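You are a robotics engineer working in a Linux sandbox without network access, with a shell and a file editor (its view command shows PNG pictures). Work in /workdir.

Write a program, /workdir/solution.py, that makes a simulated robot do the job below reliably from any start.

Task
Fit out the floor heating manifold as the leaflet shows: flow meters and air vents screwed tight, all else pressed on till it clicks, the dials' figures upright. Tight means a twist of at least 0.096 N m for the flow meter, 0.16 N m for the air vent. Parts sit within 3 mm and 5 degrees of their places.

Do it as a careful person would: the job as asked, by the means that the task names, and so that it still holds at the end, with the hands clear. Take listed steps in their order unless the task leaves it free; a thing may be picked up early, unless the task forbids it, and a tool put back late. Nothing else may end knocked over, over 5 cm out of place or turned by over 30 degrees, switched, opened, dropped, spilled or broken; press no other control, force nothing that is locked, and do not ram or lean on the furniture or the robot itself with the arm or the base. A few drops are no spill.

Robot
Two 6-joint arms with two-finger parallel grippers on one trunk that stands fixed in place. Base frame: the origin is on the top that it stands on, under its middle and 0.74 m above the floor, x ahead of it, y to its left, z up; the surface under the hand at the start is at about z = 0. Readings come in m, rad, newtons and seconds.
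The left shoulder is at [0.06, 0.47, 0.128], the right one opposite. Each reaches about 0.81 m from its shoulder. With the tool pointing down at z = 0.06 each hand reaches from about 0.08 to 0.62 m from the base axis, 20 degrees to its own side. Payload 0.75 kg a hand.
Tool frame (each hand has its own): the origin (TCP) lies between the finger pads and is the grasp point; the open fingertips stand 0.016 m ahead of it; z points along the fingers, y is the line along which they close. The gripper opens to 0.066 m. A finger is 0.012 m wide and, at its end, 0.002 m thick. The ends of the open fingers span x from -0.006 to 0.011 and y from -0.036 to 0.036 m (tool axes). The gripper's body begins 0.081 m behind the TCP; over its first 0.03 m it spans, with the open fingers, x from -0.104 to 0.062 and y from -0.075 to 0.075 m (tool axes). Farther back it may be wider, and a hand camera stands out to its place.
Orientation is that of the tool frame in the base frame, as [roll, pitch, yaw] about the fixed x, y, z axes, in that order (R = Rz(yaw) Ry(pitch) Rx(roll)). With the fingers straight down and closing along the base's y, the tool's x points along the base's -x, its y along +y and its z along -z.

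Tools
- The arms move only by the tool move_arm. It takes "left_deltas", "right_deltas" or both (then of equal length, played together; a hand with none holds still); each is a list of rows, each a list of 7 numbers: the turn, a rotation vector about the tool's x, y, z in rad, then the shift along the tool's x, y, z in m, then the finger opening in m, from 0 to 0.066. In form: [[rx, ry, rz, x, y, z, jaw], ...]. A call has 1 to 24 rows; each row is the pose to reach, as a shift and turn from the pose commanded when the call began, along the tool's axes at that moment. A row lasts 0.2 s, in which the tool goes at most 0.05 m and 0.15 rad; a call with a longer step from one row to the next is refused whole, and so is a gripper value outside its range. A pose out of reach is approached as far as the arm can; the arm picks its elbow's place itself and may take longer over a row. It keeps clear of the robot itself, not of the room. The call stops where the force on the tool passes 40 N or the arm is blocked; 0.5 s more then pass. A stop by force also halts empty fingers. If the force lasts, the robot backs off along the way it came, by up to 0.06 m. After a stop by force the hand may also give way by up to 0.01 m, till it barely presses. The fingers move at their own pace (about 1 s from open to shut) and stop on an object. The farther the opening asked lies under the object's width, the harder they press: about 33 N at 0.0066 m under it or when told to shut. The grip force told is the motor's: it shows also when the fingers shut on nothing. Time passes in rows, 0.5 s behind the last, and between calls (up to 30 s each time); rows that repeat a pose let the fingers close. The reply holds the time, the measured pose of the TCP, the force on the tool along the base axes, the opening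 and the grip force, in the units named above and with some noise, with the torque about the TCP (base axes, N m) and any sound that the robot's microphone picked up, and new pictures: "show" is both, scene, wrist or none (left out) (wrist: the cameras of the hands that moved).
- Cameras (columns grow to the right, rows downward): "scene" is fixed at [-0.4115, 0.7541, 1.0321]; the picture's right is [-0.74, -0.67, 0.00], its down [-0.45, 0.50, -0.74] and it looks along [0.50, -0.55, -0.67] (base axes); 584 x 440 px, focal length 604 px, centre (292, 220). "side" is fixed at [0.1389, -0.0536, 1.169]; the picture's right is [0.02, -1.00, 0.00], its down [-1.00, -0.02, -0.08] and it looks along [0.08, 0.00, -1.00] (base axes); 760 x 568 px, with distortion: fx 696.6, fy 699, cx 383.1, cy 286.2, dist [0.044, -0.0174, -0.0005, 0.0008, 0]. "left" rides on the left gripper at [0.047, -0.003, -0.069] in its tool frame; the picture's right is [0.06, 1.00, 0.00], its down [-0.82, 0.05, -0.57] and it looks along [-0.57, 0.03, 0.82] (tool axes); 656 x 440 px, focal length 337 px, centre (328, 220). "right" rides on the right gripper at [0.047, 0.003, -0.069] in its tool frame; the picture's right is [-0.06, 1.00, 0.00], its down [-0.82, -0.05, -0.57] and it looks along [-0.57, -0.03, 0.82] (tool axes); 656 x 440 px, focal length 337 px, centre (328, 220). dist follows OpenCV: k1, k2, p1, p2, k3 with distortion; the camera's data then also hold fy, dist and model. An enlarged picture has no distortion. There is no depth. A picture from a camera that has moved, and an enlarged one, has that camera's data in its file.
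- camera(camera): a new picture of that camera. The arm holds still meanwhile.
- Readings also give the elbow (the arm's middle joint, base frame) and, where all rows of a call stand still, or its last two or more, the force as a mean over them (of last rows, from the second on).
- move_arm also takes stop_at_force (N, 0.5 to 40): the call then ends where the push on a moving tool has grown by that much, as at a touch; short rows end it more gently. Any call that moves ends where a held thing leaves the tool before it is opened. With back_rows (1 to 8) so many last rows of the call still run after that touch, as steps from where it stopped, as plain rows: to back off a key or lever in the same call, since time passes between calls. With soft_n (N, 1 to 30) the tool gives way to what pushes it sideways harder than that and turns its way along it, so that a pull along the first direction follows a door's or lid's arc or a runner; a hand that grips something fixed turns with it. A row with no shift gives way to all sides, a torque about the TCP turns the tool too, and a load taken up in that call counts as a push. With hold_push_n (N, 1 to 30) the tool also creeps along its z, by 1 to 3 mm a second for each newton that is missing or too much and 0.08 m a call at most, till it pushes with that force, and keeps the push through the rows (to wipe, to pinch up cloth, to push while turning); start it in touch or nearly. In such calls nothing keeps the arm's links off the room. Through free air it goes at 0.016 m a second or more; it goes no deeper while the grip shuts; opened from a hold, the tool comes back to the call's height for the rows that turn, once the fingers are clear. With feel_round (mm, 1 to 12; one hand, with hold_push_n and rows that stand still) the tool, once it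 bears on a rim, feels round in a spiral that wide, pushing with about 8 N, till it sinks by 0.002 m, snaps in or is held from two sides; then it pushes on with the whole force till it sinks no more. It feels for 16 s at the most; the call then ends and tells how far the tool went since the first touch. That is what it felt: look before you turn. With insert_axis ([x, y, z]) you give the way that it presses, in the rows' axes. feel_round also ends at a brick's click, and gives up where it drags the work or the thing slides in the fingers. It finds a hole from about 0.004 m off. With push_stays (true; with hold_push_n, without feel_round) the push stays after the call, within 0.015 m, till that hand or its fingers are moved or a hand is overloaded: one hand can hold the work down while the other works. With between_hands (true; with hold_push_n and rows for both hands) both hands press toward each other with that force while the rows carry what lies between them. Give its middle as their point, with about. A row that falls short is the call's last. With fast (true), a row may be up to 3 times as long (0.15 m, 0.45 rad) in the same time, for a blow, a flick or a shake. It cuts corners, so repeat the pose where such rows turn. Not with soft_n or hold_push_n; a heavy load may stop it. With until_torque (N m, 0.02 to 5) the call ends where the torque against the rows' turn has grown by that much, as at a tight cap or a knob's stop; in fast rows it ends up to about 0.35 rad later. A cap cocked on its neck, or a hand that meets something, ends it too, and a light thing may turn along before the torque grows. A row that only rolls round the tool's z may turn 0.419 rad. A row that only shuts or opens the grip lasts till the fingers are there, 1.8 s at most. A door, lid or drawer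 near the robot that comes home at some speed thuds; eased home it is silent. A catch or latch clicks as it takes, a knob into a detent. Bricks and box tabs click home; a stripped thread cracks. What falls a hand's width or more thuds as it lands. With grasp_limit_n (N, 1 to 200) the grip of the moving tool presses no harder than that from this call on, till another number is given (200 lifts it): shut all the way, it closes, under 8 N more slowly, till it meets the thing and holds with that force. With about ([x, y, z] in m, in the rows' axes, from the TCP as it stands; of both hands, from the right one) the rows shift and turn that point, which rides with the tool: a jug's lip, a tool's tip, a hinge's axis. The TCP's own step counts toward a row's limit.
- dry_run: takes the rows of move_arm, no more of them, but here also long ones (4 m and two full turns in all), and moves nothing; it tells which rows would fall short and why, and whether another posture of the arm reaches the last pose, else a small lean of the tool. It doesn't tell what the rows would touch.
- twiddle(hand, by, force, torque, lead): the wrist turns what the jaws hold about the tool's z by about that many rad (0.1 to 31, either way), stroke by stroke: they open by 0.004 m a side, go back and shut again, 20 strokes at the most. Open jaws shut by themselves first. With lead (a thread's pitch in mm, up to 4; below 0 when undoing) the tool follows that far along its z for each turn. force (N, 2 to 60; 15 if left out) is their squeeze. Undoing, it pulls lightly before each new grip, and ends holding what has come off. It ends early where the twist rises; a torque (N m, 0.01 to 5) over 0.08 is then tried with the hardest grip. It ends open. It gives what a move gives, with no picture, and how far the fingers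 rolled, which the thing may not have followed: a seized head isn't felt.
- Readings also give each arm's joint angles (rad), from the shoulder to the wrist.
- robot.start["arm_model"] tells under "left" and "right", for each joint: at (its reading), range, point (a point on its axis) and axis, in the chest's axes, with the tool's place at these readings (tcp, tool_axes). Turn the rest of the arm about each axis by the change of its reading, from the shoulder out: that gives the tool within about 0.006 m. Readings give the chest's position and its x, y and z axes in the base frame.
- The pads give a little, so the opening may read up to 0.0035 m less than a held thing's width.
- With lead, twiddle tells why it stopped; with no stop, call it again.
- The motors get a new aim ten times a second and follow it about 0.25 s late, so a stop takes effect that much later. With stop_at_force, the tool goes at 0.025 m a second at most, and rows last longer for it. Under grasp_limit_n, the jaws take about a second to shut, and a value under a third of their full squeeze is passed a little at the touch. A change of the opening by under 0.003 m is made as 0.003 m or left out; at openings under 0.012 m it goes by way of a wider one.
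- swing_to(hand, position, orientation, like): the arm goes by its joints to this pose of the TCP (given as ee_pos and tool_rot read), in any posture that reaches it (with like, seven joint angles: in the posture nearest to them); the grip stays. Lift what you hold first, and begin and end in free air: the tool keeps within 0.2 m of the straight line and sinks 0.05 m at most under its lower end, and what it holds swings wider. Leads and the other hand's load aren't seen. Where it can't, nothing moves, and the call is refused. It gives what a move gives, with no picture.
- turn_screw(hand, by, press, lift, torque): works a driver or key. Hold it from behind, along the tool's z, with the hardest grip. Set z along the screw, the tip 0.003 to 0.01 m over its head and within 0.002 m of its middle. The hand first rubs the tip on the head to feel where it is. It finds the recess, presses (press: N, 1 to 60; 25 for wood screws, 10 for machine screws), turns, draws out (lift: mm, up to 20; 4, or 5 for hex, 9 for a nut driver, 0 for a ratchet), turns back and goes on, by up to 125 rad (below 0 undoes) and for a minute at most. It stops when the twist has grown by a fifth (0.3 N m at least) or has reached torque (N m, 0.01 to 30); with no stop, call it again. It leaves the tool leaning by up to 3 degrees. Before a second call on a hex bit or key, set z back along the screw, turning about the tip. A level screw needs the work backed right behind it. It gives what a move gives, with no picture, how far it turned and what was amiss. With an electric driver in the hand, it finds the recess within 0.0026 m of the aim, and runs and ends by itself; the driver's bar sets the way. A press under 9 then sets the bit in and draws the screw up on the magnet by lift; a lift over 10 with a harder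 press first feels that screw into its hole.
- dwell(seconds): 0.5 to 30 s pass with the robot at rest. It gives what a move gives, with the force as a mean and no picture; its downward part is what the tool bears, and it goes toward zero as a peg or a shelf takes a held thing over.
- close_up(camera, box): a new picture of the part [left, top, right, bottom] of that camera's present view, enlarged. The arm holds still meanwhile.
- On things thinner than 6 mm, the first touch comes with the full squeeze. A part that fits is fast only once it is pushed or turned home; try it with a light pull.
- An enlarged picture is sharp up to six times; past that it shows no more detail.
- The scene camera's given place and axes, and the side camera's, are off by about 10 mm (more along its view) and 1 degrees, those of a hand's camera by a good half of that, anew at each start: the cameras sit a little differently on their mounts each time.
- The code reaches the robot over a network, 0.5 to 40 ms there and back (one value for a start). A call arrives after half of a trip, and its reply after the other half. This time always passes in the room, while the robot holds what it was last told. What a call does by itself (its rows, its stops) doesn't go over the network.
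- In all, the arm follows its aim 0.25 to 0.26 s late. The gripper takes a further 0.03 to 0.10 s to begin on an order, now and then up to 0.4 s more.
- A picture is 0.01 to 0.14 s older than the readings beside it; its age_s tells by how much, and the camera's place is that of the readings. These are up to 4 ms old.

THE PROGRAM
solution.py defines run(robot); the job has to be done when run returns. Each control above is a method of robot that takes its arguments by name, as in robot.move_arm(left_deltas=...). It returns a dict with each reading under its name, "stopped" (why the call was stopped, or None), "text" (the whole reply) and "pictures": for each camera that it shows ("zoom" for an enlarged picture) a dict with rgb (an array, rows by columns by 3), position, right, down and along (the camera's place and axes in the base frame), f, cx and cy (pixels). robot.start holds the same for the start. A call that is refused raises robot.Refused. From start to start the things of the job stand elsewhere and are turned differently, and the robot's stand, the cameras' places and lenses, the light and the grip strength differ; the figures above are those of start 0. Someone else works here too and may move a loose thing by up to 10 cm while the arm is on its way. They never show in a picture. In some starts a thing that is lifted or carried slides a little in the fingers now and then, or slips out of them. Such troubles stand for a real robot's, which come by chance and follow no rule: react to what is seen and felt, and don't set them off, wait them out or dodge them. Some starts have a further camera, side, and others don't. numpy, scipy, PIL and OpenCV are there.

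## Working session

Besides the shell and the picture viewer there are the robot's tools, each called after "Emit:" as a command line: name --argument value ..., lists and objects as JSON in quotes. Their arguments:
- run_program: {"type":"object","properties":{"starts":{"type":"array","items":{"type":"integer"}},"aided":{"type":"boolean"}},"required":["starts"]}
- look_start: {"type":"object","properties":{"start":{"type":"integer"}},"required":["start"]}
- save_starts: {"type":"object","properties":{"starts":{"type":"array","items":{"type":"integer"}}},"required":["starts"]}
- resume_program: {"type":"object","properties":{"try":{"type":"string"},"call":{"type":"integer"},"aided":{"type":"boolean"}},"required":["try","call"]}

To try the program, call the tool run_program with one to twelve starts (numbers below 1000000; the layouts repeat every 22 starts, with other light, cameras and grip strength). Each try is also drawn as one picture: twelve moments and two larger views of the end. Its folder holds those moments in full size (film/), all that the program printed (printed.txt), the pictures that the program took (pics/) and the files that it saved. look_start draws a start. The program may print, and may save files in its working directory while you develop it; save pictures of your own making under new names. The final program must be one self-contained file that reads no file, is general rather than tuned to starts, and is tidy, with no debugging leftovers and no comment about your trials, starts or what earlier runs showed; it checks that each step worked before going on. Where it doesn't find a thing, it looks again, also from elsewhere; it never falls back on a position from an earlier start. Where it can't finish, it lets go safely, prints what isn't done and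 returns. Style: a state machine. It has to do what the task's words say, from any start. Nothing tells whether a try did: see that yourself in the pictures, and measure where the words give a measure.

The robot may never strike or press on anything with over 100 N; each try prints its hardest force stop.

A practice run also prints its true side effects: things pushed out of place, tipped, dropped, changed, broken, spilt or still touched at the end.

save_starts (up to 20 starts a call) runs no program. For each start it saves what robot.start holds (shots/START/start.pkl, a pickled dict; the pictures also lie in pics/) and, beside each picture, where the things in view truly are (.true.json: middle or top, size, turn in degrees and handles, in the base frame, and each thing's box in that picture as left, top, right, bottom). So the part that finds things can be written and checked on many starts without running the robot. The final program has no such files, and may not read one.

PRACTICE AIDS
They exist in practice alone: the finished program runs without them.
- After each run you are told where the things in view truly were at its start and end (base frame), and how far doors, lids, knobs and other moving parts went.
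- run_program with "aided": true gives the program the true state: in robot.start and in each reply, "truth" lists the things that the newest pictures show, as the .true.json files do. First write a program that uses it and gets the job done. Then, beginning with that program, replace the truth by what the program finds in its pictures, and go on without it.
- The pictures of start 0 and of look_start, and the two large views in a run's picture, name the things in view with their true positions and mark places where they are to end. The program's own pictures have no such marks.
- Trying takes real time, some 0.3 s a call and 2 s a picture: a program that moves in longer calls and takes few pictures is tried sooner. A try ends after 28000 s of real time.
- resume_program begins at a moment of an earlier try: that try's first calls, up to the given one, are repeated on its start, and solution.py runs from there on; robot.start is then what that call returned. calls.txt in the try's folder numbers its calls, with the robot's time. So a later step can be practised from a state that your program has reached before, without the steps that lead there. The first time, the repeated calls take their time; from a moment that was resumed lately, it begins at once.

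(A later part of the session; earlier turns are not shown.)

```bash
cd /workdir && cat src/g_arm.py src/h_room.py
```

```text
# ---------------------------------------------------------------- moving an arm

COMPLIANCE = np.array([2.2, 2.2, 2.2, 13, 8, 20]) * 1e-3  # rad per N m
REST = np.array([0.0, -0.3, 1.6, 0, 1.85, 0])


class Mishap(Exception):
    """A move that could not be made, or that did not end as it should."""


def joint_lag(hand, q, way):
    """How far the command has to lead each joint against sag and friction, moving this way (-1 to 1)."""
    upper, fore, tool = links(hand, q)
    wrist = fore(FOREARM * Z)
    masses = ((0.8, (upper.p + fore.p) / 2), (0.7, (fore.p + wrist) / 2), (1.0, wrist + tool.R @ [-0.01, 0, 0.07]))
    joints = ((upper.p, Z, 0), (upper.p, upper.R[:, 1], 0), (fore.p, fore.R[:, 1], 1), (wrist, fore.axis, 2),
              (wrist, fore.R @ about_z(q[3])[:, 1], 2), (wrist, tool.axis, 2))
    load = np.array([sum(9.8 * mass * (axis[1] * (centre - point)[0] - axis[0] * (centre - point)[1])
                         for mass, centre in masses[first:]) for point, axis, first in joints])
    friction = 1e-3 * (np.array([1.8, 2.8, 3, 3.5, 4.3, 4]) + 1.5 * np.abs(load))
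    return way * friction - COMPLIANCE * load - np.array([0, 0.0021, 0, 0, 0, 0])


class Arm:
    """One arm, moved by its joints so that their friction and give can be allowed for."""

    def __init__(self, robot, hand, calibration):
        self.robot, self.hand, self.calibration = robot, hand, calibration
        self.grip, self.clicked = JAW_OPEN, False
        self.take(robot.start)
        self.aim, self.in_step = self.q + joint_lag(hand, self.q, 0), False

    def take(self, reply):
        self.q = read_joints(reply, self.hand)
        self.jaw = reply[f"{self.hand}_opening"]
        self.force = np.array(reply[f"{self.hand}_ft_force"])
        self.twist = -np.array(reply[f"{self.hand}_ft_torque"]) @ read_pose(reply, self.hand).axis
        self.clicked |= any(line.startswith("heard") and "snap" in line for line in reply.get("text", "").splitlines())

    @property
    def tool(self):
        return self.calibration.tool(self.hand, self.q)

    @property
    def at_rest(self):
        return np.abs(self.q - REST)[:3].max() < 0.2

    def holds(self, kind):
        return abs(self.jaw - kind.width + 2 * MM) < 5.5 * MM

    def solids(self, q):
        upper, fore, tool = (self.calibration.bench().inv @ link for link in links(self.hand, q))
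        return (placed([box(-45, 100, -45, 45, 0, 340)], upper) + placed([post(0, 0, 48, 0, 340)], fore)
                + placed([box(-125, 63, -76, 76, -200, -70), box(-26, 31, -60, 60, -70, 16)], tool))

    def joints(self, pose):
        return self.calibration.joints(self.hand, pose)

    def reach(self, pose, near):
        q = self.joints(pose)
        if q is None or np.abs(q - near).max() > 1:
            raise Mishap("a pose is out of reach")
        return q

    def command(self, control, **arguments):
        try:
            reply = control(**arguments)
        except self.robot.Refused as refusal:
            raise Mishap(f"refused: {refusal}") from None
        self.take(reply)
        if reply["stopped"] or "out of reach" in reply["text"]:
            self.aim, self.in_step = self.q, False
            raise Mishap(f"stopped: {reply['stopped']}" if reply["stopped"] else "a pose is out of reach")

    def swing(self, q):
        """Goes to a posture by an absolute command, after which the aim is known exactly."""
        aim = q + joint_lag(self.hand, q, np.tanh((q - self.q) / 0.02))
        pose = forward(self.hand, aim)
        self.command(self.robot.swing_to, hand=self.hand, position=pose.p.tolist(),
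                     orientation=Rotation.from_matrix(pose.R).as_euler("xyz").tolist(),
                     like=np.insert(aim * joint_signs(self.hand), 2, 0).tolist())
        self.aim, self.in_step = aim, True

    def send(self, aims, **options):
        """Plays these joint aims, a row each."""
        for batch in np.array_split(np.array(aims), math.ceil(len(aims) / 24)):
            start = forward(self.hand, self.aim).inv
            steps = [start @ forward(self.hand, aim) for aim in batch]
            rows = np.array([[*turn_vector(step.R), *step.p, self.grip] for step in steps])
            self.command(self.robot.move_arm, **{f"{self.hand}_deltas": rows.tolist()}, **options)
            self.aim = batch[-1]
            if np.abs(self.aim - self.q).max() > 0.15:
                self.aim, self.in_step = self.q, False
                raise Mishap("the arm fell short")

    def play(self, aims, step, spin=0.135):
        """Passes through these aims in rows of about this step and spin."""
        way = np.array([self.aim, *aims])
        way = np.concatenate([way[:1]] + [np.linspace(a, b, 2 + int(np.abs(b - a).max() / 0.1))[1:]
                                          for a, b in zip(way, way[1:])])
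        poses = [forward(self.hand, aim) for aim in way]
        twists = np.array([a.twist_to(b) for a, b in zip(poses, poses[1:])])
        rows = np.max([norm(twists[:, :3]) / spin, norm(twists[:, 3:]) / step,
                       np.abs(np.diff(way[:, :5], axis=0)).max(1) / 0.17], 0)
        rows = np.r_[0, np.cumsum(rows + 1e-6)]
        moments = np.linspace(0, rows[-1], 1 + math.ceil(rows[-1]))[1:]
        aims = np.array([np.interp(moments, rows, joint) for joint in way.T]).T
        self.send(aims, **({"fast": True} if spin > 0.15 else {}))

    def follow(self, path, step=0.045, spin=0.135, way=0, lead=0):
        """Moves through these postures. way: how the joints that stay still are to lean on their friction."""
        aims, before = [], self.q
        for q in path:
            way = np.clip(way + (q - before) / 0.004, -1, 1)
            lag = joint_lag(self.hand, q, way) + lead
            aims += [before + lag, q + lag]
            before = q
        self.play(aims, step, spin)

    def bearing_down(self, point, force):
        """The way and the lead with which the hand presses straight down through a point with about this force."""
        slopes = jacobian(lambda angles: self.calibration.tool(self.hand, angles), self.q)
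        sinking = np.linalg.solve(slopes, np.r_[0, 0, 0, -3 * MM * Z])
        wrench = np.r_[np.cross(point - self.tool.p, -force * Z), -force * Z]
        return {"way": np.clip(sinking / 0.004, -1, 1), "lead": COMPLIANCE * (slopes.T @ wrench)}

    def line(self, goal, step=0.02, within=None):
        """Moves the tool straight to a pose, and then corrects it till it is within so much of it."""
        start, path = self.tool, [self.q]
        count = 1 + int(norm(goal.p - start.p) / 0.015 + norm(start.twist_to(goal)[:3]) / 0.15)
        for k in range(count):
            path.append(self.reach(start.toward(goal, (k + 1) / count), path[-1]))
        self.follow(path[1:], step)
        for _ in range(4 if within else 0):
            if norm((goal.p - self.tool.p) * (1, 1, 0.4)) > within:
                self.nudge(path[-1])

    def nudge(self, q):
        """A small correction: joints that have to turn back first take up their friction."""
        need, lag = q - self.q, self.aim - self.q
        edge = joint_lag(self.hand, q, 0.85 * np.sign(need))
        self.play([np.where(np.abs(need) < 0.0012, self.aim, q + np.where(need * (edge - lag) > 0, edge, lag))], 0.03)

    def press(self, tool, point, force):
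        q, bearing = self.reach(tool, self.q), self.bearing_down(point, force)
        self.play([q + joint_lag(self.hand, q, bearing["way"]) + bearing["lead"]], 3 * MM)

    def relax(self):
        """Stops pressing."""
        self.play([self.q + joint_lag(self.hand, self.q, 0)], 0.03)

        self.grip = min(opening, JAW_OPEN)
        self.send([self.aim])


# ---------------------------------------------------------------- what is known of the room

@dataclass(eq=False)
class Seat:
    """A place on the manifold. The heights are those of the lower end of its part."""
    name: str
    kind: Kind
    spot: np.ndarray
    home: float          # when it is fitted
    entered: float       # when it rests in the seat, not yet pressed or screwed
    gate: float          # when it stands on the seat's rim
    mouth: float         # when it is just free of the seat
    torque: float = 0.0  # the twist that makes it tight, if it is screwed
    filled: bool = False
    done: bool = False
    tries: int = 0

    def at(self, height, spin=0.0):
        return Pose(self.spot + height * Z, about_z(spin))

    @property
    def part(self):
        return Part(self.kind, self.at(self.home if self.done else self.entered))


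def leaflet_seats():
    """All seats, in the order of the leaflet's steps."""
    def seat(where, kind, x, y, home, travel, gate, mouth=None, torque=0.0):
        heights = np.array([home, home + travel, gate, mouth or gate]) * MM
        return Seat(f"{kind.name} {where}", kind, np.array([x, y, 0]) * MM, *heights, torque)

    circuits = list(enumerate(CIRCUITS_Y, 1))
    bars = list(zip(("on the flow bar", "on the return bar"), BARS, (RED_DIAL, BLUE_DIAL)))
    return [*(seat(n, METER, FLOW_X, y, PORT_TOP - 10, 4.5, PORT_TOP, torque=0.096) for n, y in circuits),
            *(seat(n, COLLAR, FLOW_X, y, PORT_TOP, 2, PORT_TOP + 12, PORT_TOP + 53) for n, y in circuits),
            *(seat(bar, VENT, x, VENT_Y, level + VENT_RISE - 10, 4.5, level + VENT_RISE, torque=0.16)
              for bar, (x, level, _), _ in bars),
            *(seat(n, RING, RETURN_X, y, VALVE_SHOULDER, 2, VALVE_TOP) for n, y in circuits),
            *(seat(n, ACTUATOR, RETURN_X, y, VALVE_SHOULDER + 4, 2, VALVE_SHOULDER + 12) for n, y in circuits),
            *(seat(bar, kind, x, POCKET_Y, level + POCKET_RISE - 16, 2, level + POCKET_RISE)
              for bar, (x, level, _), kind in bars)]


class Room:
    """The arms, the seats, the loose parts and the part in the hand, all in the manifold's frame."""

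    def __init__(self, robot):
        self.robot, self.calibration = robot, Calibration(robot.start)
        self.arms = [Arm(robot, hand, self.calibration) for hand in HANDS]
        self.seats, self.loose = leaflet_seats(), []
        self.leaflet = Pose(0.2 * X)
        self.held = self.taken = None  # a part as last seen and as first seen, in the axes of the tool that holds it
        self.cells = np.array([(x, y, 0.015) for x in np.arange(-0.46, 0.48, 0.025) for y in np.arange(-0.8, 0.86, 0.025)])
        self.cells[Solids(BENCH_SOLIDS[:2]).gaps(self.cells).min(0) < 0, 2] += BLOCK_TOP * MM
        self.interest = np.zeros(len(self.cells))
        for arm in self.arms:
            self.sight_fingers(arm, robot.start["pictures"][arm.hand])

    def on_table(self, points):
        x, y, _ = np.moveaxis(self.calibration.bench()(points), -1, 0)
        return (x > -0.1) & (x < 0.74) & (y > -0.72) & (y < 0.56)

    @property
    def fixtures(self):
        return BENCH_SOLIDS + placed(ROOM_SOLIDS, self.calibration.bench().inv) + placed(LEAFLET_SOLIDS, self.leaflet)

    def standing(self, arm):
        """The solids that are no parts, as they are to this arm."""
        return self.fixtures + [solid for other in self.arms if other is not arm for solid in other.solids(other.q)]

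    def part_solids(self, without=()):
        return ([solid for seat in self.seats if seat.filled and seat not in without for solid in seat.part.solids]
                + [solid for part in self.loose if part not in without for solid in part.solids])

    def space(self, arm, *without):
        """The room for an arm to move in, without these parts and seats, the other arm being at rest."""
        resting = [solid for other in self.arms if other is not arm for solid in other.solids(REST)]
        return Space(arm, self.fixtures + placed(KEEP_OUT, self.calibration.bench().inv) + resting + self.part_solids(without))

    def sight_fingers(self, arm, picture):
        """Finds how the camera sits on the hand from where it sees the fingers."""
        mount_at, pivot = functools.partial(self.calibration.mount, arm.hand), np.zeros(3)
        fit = View(picture, mount_at()).locate(finger_edges(arm.jaw).placed, Pose(), pivot,
                                               self.calibration.spread(mount_at, pivot), 60, scales=(0.9, 0.95, 1, 1.05, 1.1))
        if fit.share > 0.6:
            self.calibration.absorb(mount_at, pivot, fit)

    def look(self, arm):
        """A new view from this hand. What it shows of the manifold corrects the calibration."""
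        picture = self.robot.camera(camera=arm.hand)["pictures"][arm.hand]
        self.calibration.move_to(arm.hand, arm.q)
        camera_at = functools.partial(self.calibration.camera, arm.hand, arm.q)
        view = View(picture, camera_at())
        for hull in finger_hulls(arm.jaw):
            view.hide(arm.tool(hull), 3)
        fingers = view.hidden.copy()
        if self.held:
            view.hide((arm.tool @ self.held.pose)(self.held.kind.shape.hull), 8)
        pivot = view.camera(0.2 * Z)
        spread = self.calibration.spread(camera_at, pivot)
        reach = 3 * norm(spread[3:]).max() * view.f / 0.2
        edges_at = functools.partial(self.landmarks, arm, view.camera.p)
        if reach > 14:
            steps = (-1, 0, 1) if reach > 120 else (0,)
            starts = [Pose(np.array([x, y, 0]) * norm(spread[3:])) for x in steps for y in steps]
            fit = max((view.locate(edges_at, start, pivot, spread, min(reach, 140), turns=(-0.08, 0, 0.08),
                                   scales=(0.93, 1, 1.07), shrink=3) for start in starts), key=lambda fit: fit.worth)
        else:
            fit = view.fit(edges_at, Pose(), pivot, spread, (10, 3))
        view.anchored = fit.count > (300 if reach > 40 else 100) and fit.share > (0.72 if reach > 40 else 0.5)
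        if view.anchored:
            self.calibration.absorb(camera_at, pivot, fit)
        view.camera, view.hidden = camera_at(), fingers
        return view

    def landmarks(self, arm, eye, pose):
        """The edges of the manifold and of the parts fitted to it."""
        local = pose.inv(eye)
        edges = Edges.join([bench_edges(local), *(seat.kind.shape.edges(seat.part.pose, local, 2.5 * MM)
                                                  for seat in self.seats if seat.done)])
        return edges[~Solids(self.standing(arm) + self.part_solids()).covers(edges.point, local)].placed(pose)

    def finder(self, arm, view):
        return Finder(view, self.standing(arm) + self.part_solids(self.loose), self.on_table)

    def missing(self, kind):
        """How many parts of this kind are not accounted for."""
        return (kind.count - sum(seat.filled for seat in self.seats if seat.kind is kind)
                - sum(part.kind is kind for part in self.loose))

    def scan(self, arm, view):
        """Brings the list of loose parts up to date with a view."""
        finder = self.finder(arm, view)
        for part in sorted(self.loose, key=lambda part: norm(part.middle - finder.eye)):
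            in_sight = finder.colour_match(part)[0] * well_seen(part.middle, finder.eye)
            found = finder.again(part) if in_sight > 0.35 else None
            if found:
                finder.claim(found)
                if found.doubt < 1.5 * part.doubt or norm(found.middle - part.middle) > 12 * MM:
                    part.pose, part.doubt = found.pose, found.doubt
                part.merit = max(part.merit, found.merit)
            elif in_sight > 0.75 and norm(part.middle - finder.eye) < 0.4:
                self.lose(part)
        kinds = [kind for kind in KINDS if not all(seat.filled for seat in self.seats if seat.kind is kind)]
        for found in finder.new_parts(kinds):
            twins = [part for part in self.loose if norm((part.middle - found.middle)[:2]) < 16 * MM + part.doubt / 2]
            if all(found.doubt < twin.doubt for twin in twins):
                self.loose = [part for part in self.loose if part not in twins] + [found]
        seen = self.sees(view, finder.standing, self.cells)
        self.interest[seen] *= np.where(norm(self.cells[seen] - finder.eye) < 0.4, 0.03, 0.3)

    def lose(self, part):
        """Strikes a part off the list and marks the table round it as worth a look."""
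        self.loose = [other for other in self.loose if other is not part]
        self.wonder(part.middle)

    def wonder(self, point=None):
        """Makes the table near this point worth a look, or else all of it."""
        open_ground = self.on_table(self.cells) & (Solids(self.fixtures[2:]).gaps(self.cells).min(0) > 0.01)
        if point is None:
            x, y, z = self.calibration.bench()(self.cells).T
            worth = np.where((x > 0) & (y < 0.48) & (y > -0.63) & (z < BLOCK_TOP * MM), 1, 0.25)
        else:
            worth = 8 * np.exp(-(norm((self.cells - point)[:, :2]) / 0.11) ** 2)
        self.interest = np.maximum(self.interest, worth * open_ground)

    @staticmethod
    def sees(view, solids, points):
        """Which of these points a view shows well enough to find a part there."""
        seen = well_seen(points, view.camera.p)
        for shift in (X, -X, Y, -Y):
            seen &= view.shows(view.project(points + 0.018 * shift))
        seen[seen] = ~solids.covers(points[seen], view.camera.p)
        return seen

    def vantage(self, arms, centre, distance, points, weights):
        """The arm and the posture from which most of these weighted points can be seen, or None."""
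        best = (0, None, None)
        keep = (weights > 0.02 * weights.max()) & (norm(points - centre) < 0.4)
        for arm in arms:
            solids = Solids(self.fixtures + self.part_solids(self.loose))
            view = View(self.robot.start["pictures"][arm.hand], self.calibration.mount(arm.hand))
            for hull in finger_hulls(JAW_OPEN):
                view.hide(hull)

            def worth(camera):
                view.camera = camera
                return weights[keep] @ self.sees(view, solids, points[keep])

            value, q = self.space(arm).vantage(centre, distance, worth)
            value *= 0.7 if arm.at_rest else 1
            if value > best[0]:
                best = (value, arm, q)
        return best[1:] if best[0] else None

    def next_vantage(self):
        """Where to look next for loose parts."""
        while self.interest.max() > 0.01:
            near = norm(self.cells[:, None, :2] - self.cells[None, self.interest > 0.01, :2]) < 0.13
            centre = self.cells[((near @ self.interest[self.interest > 0.01]) * self.interest ** 0.25).argmax()]
            found = (self.vantage(self.arms, centre, 0.33, self.cells, self.interest)
                     or self.vantage(self.arms, centre, 0.22, self.cells, self.interest))
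            self.interest[norm(self.cells - centre) < 0.06] *= 0.4 if found else 0
            if found:
                return found
        return None

    def sight_held(self, arm, view):
        """Finds how the part lies in the fingers: as first seen, unless it has slid. Tells whether it was seen."""
        shape = self.held.kind.shape

        def locate(part, sizes, reach, **options):
            pose, spread = arm.tool @ part.pose, np.diag(np.r_[np.array(sizes[:3]) * DEG, np.array(sizes[3:]) * MM])
            return view.locate(lambda there: shape.edges(there, view.camera.p), pose, pose(shape.middle),
                               np.kron(np.eye(2), arm.tool.R) @ spread, reach, **options)

        sure = self.taken.doubt == 0
        fit = locate(self.taken, (0.4, 0.4, 0.4, 0.3, 0.3, 0.3) if sure else (0.7, 0.7, 0.7, 2, 0.6, 2), 4 if sure else 16)
        slid = locate(self.held, (1.5, 8, 1.5, 5, 0.8, 5), 50, turns=(-0.3, -0.15, 0, 0.15, 0.3), scales=(0.88, 1, 1.13))
        lead = -0.02 if self.taken.doubt > 5 * MM else 0.13 if slid.share > 0.7 else 0.25
        if slid.share > fit.share + lead:
            fit, sure = slid, False
        if fit.share < 0.4:
            return False
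        self.held.pose = arm.tool.inv @ fit.pose
        if not sure:
            self.taken = Part(self.held.kind, self.held.pose)
        return True

    def sight_seated(self, arm, view, seat, height):
        """The pose of the part in a seat, expected at this height, or None if it is not seen there."""
        others = Solids(self.standing(arm) + self.part_solids([seat]))

        def edges_at(pose):
            edges = seat.kind.shape.edges(pose, view.camera.p)
            return edges[~others.covers(edges.point, view.camera.p)]

        spread = np.diag([2 * DEG, 2 * DEG, 0.01 * DEG, 0.6 * MM, 0.6 * MM, 3 * MM])
        fit = view.locate(edges_at, seat.at(height), seat.at(height).p, spread, 16)
        return fit.pose if fit.share > 0.45 else None
```

```bash
cd /workdir && cat src/i_choose.py src/j_job.py
```

```text
# ---------------------------------------------------------------- choosing grips

def best_spin(rate, spins=SPINS):
    """The best rating and its spin. rate(spin, floor) may give up once it is under the floor."""
    best = (BEARABLE, None)
    for spin in spins:
        if (score := rate(spin, best[0])) > best[0]:
            best = (score, spin)
    return best


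@dataclass
class Pick:
    arm: Arm
    part: Part
    grip: Pose
    spin: float
    score: float

    @property
    def tool(self):
        return self.part.pose @ Pose(R=about_z(self.spin)) @ self.grip


class Chooser:
    """Chooses arms, parts, grips and seats for one kind of part, in the room as it is now."""

    def __init__(self, room, kind, spoilt=()):
        """spoilt: picks that have failed, and that are the last resort."""
        self.room, self.kind, self.spoilt = room, kind, spoilt
        self.seats = [seat for seat in room.seats if seat.kind is kind and not seat.filled]
        self.space = functools.cache(room.space)
        self.seat_for = functools.cache(self.seat_for)

    def rate_pick(self, arm, part, grip, spin, floor):
        tool = part.pose @ Pose(R=about_z(spin)) @ grip
        if tool.axis[2] > -0.5:
            return -math.inf
        failures = sum(pick.arm is arm and norm(pick.tool.p - tool.p) < 0.01 and norm(pick.tool.twist_to(tool)[:3]) < 0.4
                       for pick in self.spoilt)
        tools = [tool, backed(tool, STAND_OFF), tool.shifted(0.035 * Z)]
        return self.space(arm, part).rate(tools, self.kind.width + PLAY, floor) - 2 * MM * failures

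    def rate_put(self, arm, seat, grip, spin, floor):
        tools = [seat.at(height, spin) @ grip for height in (seat.home, seat.mouth + HOVER)]
        return self.space(arm).rate([*tools, backed(tools[0], STAND_OFF)], self.kind.width + PLAY, floor)

    def seat_for(self, arm, grip, spins=tuple(SPINS)):
        """The rating, spin and seat for a part in this grip. Far seats come first, as near parts would bar the way."""
        home = self.room.calibration.bench().inv(shoulder(arm.hand))
        best = (BEARABLE, None, None)
        for seat in sorted(self.seats, key=lambda seat: seat.tries - norm(seat.spot - home)):
            score, spin = best_spin(functools.partial(self.rate_put, arm, seat, grip), spins)
            if score > best[0]:
                best = (score, spin, seat)
            if best[0] > GOOD:
                break
        return best

    def candidates(self, parts):
        pairs = [(arm, part) for arm in self.room.arms for part in parts]
        bench = self.room.calibration.bench()
        distance = {pair: norm(bench(pair[1].middle) - shoulder(pair[0].hand)) for pair in pairs}
        return [(*pair, grip) for grip in self.kind.grips for pair in sorted(pairs, key=distance.get) if distance[pair] < 0.8]

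    def direct(self, parts):
        """The best pick from which a part goes straight to a seat, or None."""
        best = None
        for arm, part, grip in self.candidates(parts):
            def rate(spin, floor):
                score = self.rate_pick(arm, part, grip, spin, floor)
                if part.read and score > floor:
                    return min(score, self.seat_for(arm, grip, (spin,))[0])
                return score

            if self.seat_for(arm, grip)[0] > (best.score if best else BEARABLE):
                score, spin = best_spin(rate)
                score = min(score, self.seat_for(arm, grip)[0])
                if score > (best.score + 0.5 * MM if best else BEARABLE):
                    best = Pick(arm, part, grip, spin, score)
                if score > GOOD:
                    break
        return best

    def by_way_of_table(self, parts):
        """The best pick from which a part can be laid down where a direct pick gets it, or None."""
        picks = []
        for arm, part, grip in self.candidates(parts):
            score, spin = best_spin(functools.partial(self.rate_pick, arm, part, grip))
            if spin is not None:
                picks.append(Pick(arm, part, grip, spin, score))
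            if sum(pick.score > GOOD for pick in picks) >= 4:
                break
        picks.sort(key=lambda pick: -min(pick.score, GOOD))
        return next((pick for pick in picks[:8] if self.stage(pick.arm, pick.grip, pick.part)), None)

    def choose(self):
        parts = sorted((part for part in self.room.loose if part.kind is self.kind), key=lambda part: -part.merit)
        parts = parts[:len(parts) + self.room.missing(self.kind)]
        direct = self.direct(parts)
        if direct and direct.score > 0:
            return direct
        relay = self.by_way_of_table(parts)
        return relay if relay and (not direct or relay.score > direct.score + 2 * MM) else direct

    def free_spots(self, *without):
        """Open places on the table, those that both arms reach best first."""
        cells = self.room.cells[self.room.on_table(self.room.cells)]
        gaps = Solids(self.room.fixtures + self.room.part_solids(without)).gaps(cells).min(0)
        base = self.room.calibration.bench()(cells)
        cost = np.max([norm(base - shoulder(hand)) for hand in HANDS], 0) - 2 * np.minimum(gaps, 0.07)
        spots = []
        for k in np.argsort(cost):
            if gaps[k] > 0.04 and base[k, 0] > 0.05 and all(norm(cells[k] - spot) > 0.06 for spot in spots):
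                spots.append(cells[k])
                yield cells[k]

    def stage(self, arm, grip, part=None, anywhere=False):
        """Where to lay down a part in this grip so that a direct pick gets it: that part and the tool's pose, or None."""
        space, kind, tested = self.space(arm, part), self.kind, 0
        for spot in itertools.islice(self.free_spots(part), 40 if anywhere else 8):
            for tilt, lift in itertools.product(kind.rests[:2], (1 * MM, 6 * MM)):
                for bearing in np.arange(0, 360, 45 if tilt else 360) * DEG:
                    laid = kind.at_rest(spot, tilt, bearing)

                    def tool_at(spin):
                        return laid.pose.shifted(lift * Z) @ Pose(R=about_z(spin)) @ grip

                    def rate(spin, floor):
                        tool = tool_at(spin)
                        if tool.axis[2] > -0.4:
                            return -math.inf
                        return space.rate([tool, backed(tool, STAND_OFF), tool.shifted(0.035 * Z)], kind.width + PLAY, floor)

                    score, spin = best_spin(rate)
                    if score > 0:
                        onward = None if anywhere else self.direct([laid])
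                        if anywhere or onward and onward.score > (GOOD if tested < 8 else 0):
                            return laid, tool_at(spin)
                        if (tested := tested + 1) > 24:
                            return None
        return None


# ---------------------------------------------------------------- the job

class State(enum.Enum):
    """Each state is the method of Job of the same name, which returns the next state."""
    LOCATE = "find the manifold and the leaflet"
    PLAN = "choose the next part"
    SEARCH = "look for a part that is missing"
    APPROACH = "bring the hand over the part"
    GRASP = "take the part"
    CARRY = "bring the part over its seat"
    SET_DOWN = "lay the part on the table for another grip"
    INSERT = "put the part into its seat"
    PRESS = "press the part till it clicks"
    RELEASE = "let go and check the part in its seat"
    SCREW = "screw the part tight"
    RECOVER = "get clear after a mishap"
    FINISH = "let go, withdraw and report"
    END = "end"


MOST_STATES, MOST_TRIES, MOST_SEARCHES, MOST_MISHAPS = 900, 8, 30, 40
# Poses of the left tool from which to look at the manifold: x, y, z in mm, yaw and tilt in degrees.
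FIRST_VIEWS = ((-125, 120, 280, -25, 5), (-20, 70, 210, -110, -20), (20, 150, 220, 10, 5), (-70, 140, 270, -40, 0),
               (-40, 230, 280, -70, 0), (-60, 30, 260, -50, -15), (-150, 40, 260, 0, 10))
# Offsets at which a part is tried on its seat: along the hand, where its camera judges worst, and sideways.
PECKS = np.array([(0, 0), (1.3, 0), (-1.3, 0), (0.6, 1.2), (-0.6, -1.2), (-0.6, 1.2), (0.6, -1.2), (2.6, 0), (-2.6, 0)]) * MM
MOST_PUSH = 36
THREAD_PITCH, TIGHT_MARGIN, WRIST_FRICTION = 1.6 * MM, 1.25, 0.04


class Job:
    def __init__(self, robot):
        self.room = Room(robot)
        self.arm = self.room.arms[0]
        self.pick = self.seat = self.spin = None
        self.spoilt = []
        self.searches = self.mishaps = 0

    def run(self, state=State.LOCATE):
        for count in itertools.count():
            if state is State.END:
                return
            if count == MOST_STATES:
                state = State.FINISH
            state = self.step(state)

    def step(self, state):
        try:
            return getattr(self, state.name.lower())()
        except Mishap as mishap:
            print(f"Could not {state.value}: {mishap}.")
            self.mishaps += 1
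            return State.RECOVER if self.mishaps < MOST_MISHAPS else State.FINISH

    # -- moves that several states use

    def go(self, arm, q, opening=None):
        """Takes an arm to a posture through free air."""
        held = self.room.held
        if not arm.in_step:
            arm.swing(arm.q)
        load = held and (held.pose(held.kind.shape.hull), 0)
        path = self.room.space(arm).route(q, max(arm.jaw, opening or 0), load)
        if path is None:
            raise Mishap("there is no clear way")
        arm.grip = opening or arm.grip
        arm.follow(path, spin=0.135 if held else 0.25)

    def travel(self, arm, q, opening=None):
        """The same, once the other arm is out of the way."""
        for other in self.room.arms:
            if other is not arm and not other.at_rest:
                self.arm = other
                self.go(other, REST, JAW_OPEN)
        self.arm = arm
        self.go(arm, q, opening)

    def travel_to(self, arm, tool, opening=None):
        q = self.room.space(arm).posture(tool)
        if q is None:
            raise Mishap("a pose is out of reach")
        self.travel(arm, q, opening)

    def look_from(self, arm, q):
        self.travel(arm, q, JAW_OPEN)
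        return self.room.look(arm)

    def check_hold(self, kind):
        if not self.arm.holds(kind):
            raise Mishap(f"the {kind.name} is not in the grip")

    def look_at_held(self):
        """Checks the hold and finds the part in the fingers. Tells whether it was seen."""
        self.check_hold(self.room.held.kind)
        view = self.room.look(self.arm)
        seen = self.room.sight_held(self.arm, view)
        if seen and self.room.held.kind in DIALS:
            upright = read_dial(view, self.arm.tool @ self.room.held.pose)
            self.room.held.read = upright is not None
            if upright:
                self.room.held.pose = self.arm.tool.inv @ upright
        return seen

    def tool_for(self, height, offset=0):
        """The tool's pose that has the held part upright over its seat at this height."""
        return self.seat.at(height, self.spin).shifted(offset) @ self.room.held.pose.inv

    @property
    def held_end(self):
        return (self.arm.tool @ self.room.held.pose).p

    def let_go(self, kind):
        self.arm.relax()
        self.room.held = None
        self.arm.set_grip(kind.width + PLAY)
        self.arm.line(backed(self.arm.tool, STAND_OFF))

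    # -- the states

    def locate(self):
        room, views = self.room, []
        for arm in room.arms[::-1]:
            side, anchored = SIDE[arm.hand], 0
            for x, y, z, yaw, tilt in FIRST_VIEWS:
                tool = Pose(np.array([x, y * side, z]) * MM, about_z(yaw * side * DEG) @ DOWN @ about_y(tilt * DEG))
                if anchored < 3 and (q := room.space(arm).nearest_posture(tool)) is not None:
                    view = self.look_from(arm, q)
                    anchored += view.anchored
                    views += [(arm, view)] * view.anchored
            if anchored < 2:
                print("The manifold was not found.")
                return State.FINISH
        room.leaflet = find_leaflet([view for _, view in views])[0]
        room.wonder()
        for arm, view in views:
            room.scan(arm, view)
        return State.PLAN

    def plan(self):
        seats = [seat for seat in self.room.seats if not seat.done]
        if not seats or any(seat.tries >= MOST_TRIES for seat in seats):
            return State.FINISH
        seats = [seat for seat in seats if seat.torque or not seat.filled]
        if not seats:
            return State.FINISH
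        if filled := [seat for seat in seats if seat.filled]:
            self.seat = filled[0]
            return State.SCREW
        self.pick = Chooser(self.room, seats[0].kind, self.spoilt).choose()
        return State.APPROACH if self.pick else State.SEARCH

    def search(self):
        room = self.room
        self.searches += 1
        if self.searches > MOST_SEARCHES:
            return State.FINISH
        if self.searches == 1:
            kind = next(seat.kind for seat in room.seats if not seat.done)
            for part in room.loose:
                if part.kind is kind:
                    part.doubt = 10 * MM
                    room.wonder(part.middle)
        if room.interest.sum() < 15:
            room.wonder()
        if vantage := room.next_vantage():
            room.scan(vantage[0], self.look_from(*vantage))
        return State.PLAN

    def approach(self):
        room, pick = self.room, self.pick
        arm, part, planned = pick.arm, pick.part, pick.tool
        self.travel_to(arm, backed(planned, STAND_OFF), part.kind.width + 2 * PLAY)
        view = room.look(arm)
        part.doubt = max(part.doubt, 3 * MM)
        room.scan(arm, view)
        if part not in room.loose:
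            return State.PLAN
        if part.kind in DIALS and not part.read and (upright := read_dial(view, part.pose)):
            part.pose, part.read = upright, True
            return State.PLAN
        rating = Chooser(room, part.kind).rate_pick(arm, part, pick.grip, pick.spin, -math.inf)
        shift = planned.twist_to(pick.tool)
        if norm(shift[3:]) > 12 * MM or norm(shift[:3]) > 0.4 or rating < min(0, pick.score - 1.5 * MM):
            return State.PLAN
        return State.GRASP

    def grasp(self):
        room, pick = self.room, self.pick
        arm, part = pick.arm, pick.part
        self.spoilt.append(dataclasses.replace(pick, part=dataclasses.replace(part)))
        if room.space(arm, part).rate([pick.tool], arm.jaw) < GOOD:
            arm.grip = part.kind.width + PLAY
        arm.line(backed(pick.tool, 16 * MM))
        found = room.finder(arm, room.look(arm)).again(part)
        if not found:
            arm.line(backed(arm.tool, STAND_OFF - 16 * MM))
            room.lose(part)
            return State.PLAN
        part.pose = found.pose
        arm.line(backed(pick.tool, 14 * MM), within=1 * MM)
        arm.line(pick.tool, step=6 * MM)
        room.loose.remove(part)
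        room.held = Part(part.kind, arm.tool.inv @ part.pose, read=part.read)
        room.held.pose.p[1] -= room.held.middle[1]
        room.taken = dataclasses.replace(room.held, doubt=(10 if part.propped else 2) * MM)
        arm.set_grip(0)
        self.check_hold(part.kind)
        arm.line(arm.tool.shifted(0.035 * Z))
        self.searches = 0
        if not self.look_at_held():
            return State.SET_DOWN
        self.spoilt.pop()
        return State.CARRY

    def carry(self):
        held, arm = self.room.held, self.arm
        if held.kind in DIALS and not held.read:
            return State.SET_DOWN
        spins = (0.0,) if held.read else tuple(SPINS)
        _, self.spin, self.seat = Chooser(self.room, held.kind).seat_for(arm, held.pose.inv, spins)
        if self.seat is None:
            return State.SET_DOWN
        self.travel_to(arm, self.tool_for(self.seat.mouth + HOVER))
        return State.INSERT if self.look_at_held() else State.SET_DOWN

    def set_down(self):
        room, arm, held = self.room, self.arm, self.room.held
        chooser = Chooser(room, held.kind)
        staged = chooser.stage(arm, held.pose.inv) or chooser.stage(arm, held.pose.inv, anywhere=True)
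        if not staged:
            return State.FINISH
        laid, tool = staged
        self.travel_to(arm, tool.shifted(0.035 * Z))
        end = tool @ held.pose
        self.look_at_held()
        tool = end @ room.held.pose.inv
        arm.line(tool.shifted(8 * MM * Z))
        arm.line(tool.shifted(-1.5 * MM * Z), step=4 * MM)
        self.let_go(held.kind)
        laid.doubt = 10 * MM
        room.loose.append(laid)
        room.scan(arm, room.look(arm))
        return State.PLAN

    def sink(self, offset, rim, floor):
        """Lowers the part past the rim till it bears on something. Gives the height at which it stops."""
        for height in np.arange(rim - 3.5 * MM, floor - 1.5 * MM, -3 * MM):
            self.arm.line(self.tool_for(height, offset), step=4 * MM)
            if self.held_end[2] - height > 2.6 * MM or self.arm.clicked:
                break
        return self.held_end[2]

    def hover(self, offset, rim):
        self.arm.line(self.tool_for(rim + 3 * MM, offset), within=0.5 * MM)

    def insert(self):
        seat, arm = self.seat, self.arm
        seat.tries += 1
        arm.clicked = False
        if seat.mouth > seat.gate:
            arm.line(self.tool_for(seat.mouth + 3 * MM), within=1.2 * MM)
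            arm.line(self.tool_for(seat.gate + 8 * MM), step=12 * MM)
        arm.line(self.tool_for(seat.gate + 4 * MM), within=1 * MM)
        if self.look_at_held():
            across, rim = unit(arm.tool.R[:, 1] * (1, 1, 0)), seat.gate
            if seat.torque:
                self.hover(5 * MM * across, rim + 1 * MM)
                rim = self.sink(5 * MM * across, rim, rim - 8 * MM)
                arm.line(arm.tool.shifted(3 * MM * Z))
            for along, sideways in PECKS:
                offset = along * np.cross(Z, across) + sideways * across
                self.hover(offset, rim)
                if self.sink(offset, rim, rim - seat.gate + seat.home) < rim - 3.3 * MM:
                    return State.RELEASE if seat.torque else State.PRESS
                arm.line(arm.tool.shifted(3 * MM * Z))
        arm.line(self.tool_for(seat.mouth + HOVER))
        return State.INSERT if seat.tries % 2 else State.SET_DOWN

    def press(self):
        arm, force = self.arm, 14
        offset = (self.held_end - self.seat.spot) * (1, 1, 0)
        for _ in range(12):
            if arm.clicked:
                break
            arm.press(self.tool_for(self.held_end[2], offset), self.held_end, force)
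            force += min(12, 1.2 * (MOST_PUSH - norm(arm.force)))
        return State.RELEASE

    def release(self):
        room, arm, seat = self.room, self.arm, self.seat
        self.let_go(seat.kind)
        seat.filled, seat.done = True, arm.clicked and not seat.torque
        pose = room.sight_seated(arm, room.look(arm), seat, seat.entered if seat.torque else seat.home)
        if not pose:
            seat.filled = seat.done = False
            room.wonder(seat.spot)
        return State.PLAN

    def stroke(self, strokes, point, turned):
        """Grips the part in its seat and turns it once. Gives the angle turned and the twist at its end."""
        arm, path = self.arm, strokes.path
        arm.set_grip(0)
        self.check_hold(self.seat.kind)
        start, done = arm.q, 0
        while done < len(path) - 1:
            count = min(9 if turned + done * SPINS[1] < 1.7 * TURN else 5, len(path) - 1 - done)
            arm.follow(arm.q + path[done + 1:done + count + 1] - path[done], spin=strokes.spin, **arm.bearing_down(point, 3))
            done += count
            if arm.twist > TIGHT_MARGIN * self.seat.torque + WRIST_FRICTION:
                break
        twist = arm.twist
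        arm.relax()
        arm.set_grip(self.seat.kind.width + 1.5 * PLAY)
        return done, twist

    def screw(self):
        room, seat = self.room, self.seat
        seat.tries += 1
        opening, point = seat.kind.width + 1.5 * PLAY, seat.at(seat.entered + 38 * MM).p
        strokes = max((room.space(arm, seat).strokes(point, opening) for arm in room.arms), key=lambda option: option.value)
        arm = strokes.arm
        if not strokes.postures:
            return State.FINISH
        self.travel_to(arm, backed(strokes.tools[0], STAND_OFF), opening)
        pose = room.sight_seated(arm, room.look(arm), seat, seat.entered)
        turned = 0
        while turned < 6 * TURN and not seat.done:
            first = strokes.tools[0].shifted(-np.clip(THREAD_PITCH * (turned / TURN - 0.5), 0, seat.entered - seat.home) * Z)
            if norm((first.p - arm.tool.p) * (1, 1, 0.4)) > 1.3 * MM:
                arm.line(first, within=1 * MM)
            done, twist = self.stroke(strokes, point, turned)
            turned += done * SPINS[1]
            seat.done = turned > 1.7 * TURN and twist > TIGHT_MARGIN * seat.torque + WRIST_FRICTION
            if not seat.done:
                arm.follow(arm.q + strokes.path[done - 1::-1] - strokes.path[done], spin=max(strokes.spin, 0.25))
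        arm.line(backed(arm.tool, STAND_OFF))
        pose = room.sight_seated(arm, room.look(arm), seat, seat.home)
        return State.PLAN

    def recover(self):
        room, arm, held = self.room, self.arm, self.room.held
        if held and arm.holds(held.kind):
            arm.line(arm.tool.shifted(0.025 * Z))
            self.look_at_held()
            return State.CARRY
        room.held = None
        if held:
            room.wonder((arm.tool @ held.pose).p)
        if arm.grip == 0:
            arm.set_grip(max(arm.jaw, held.kind.width if held else 0) + PLAY)
        arm.line(backed(arm.tool, 0.03))
        room.scan(arm, room.look(arm))
        return State.PLAN

    def finish(self):
        for arm in self.room.arms:
            if not arm.at_rest:
                self.go(arm, REST, JAW_OPEN)
        undone = [seat.name for seat in self.room.seats if not seat.done]
        print("Not done: " + ", ".join(undone) if undone else "The manifold is fitted out.")
        return State.END


def run(robot):
    Job(robot).run()
```

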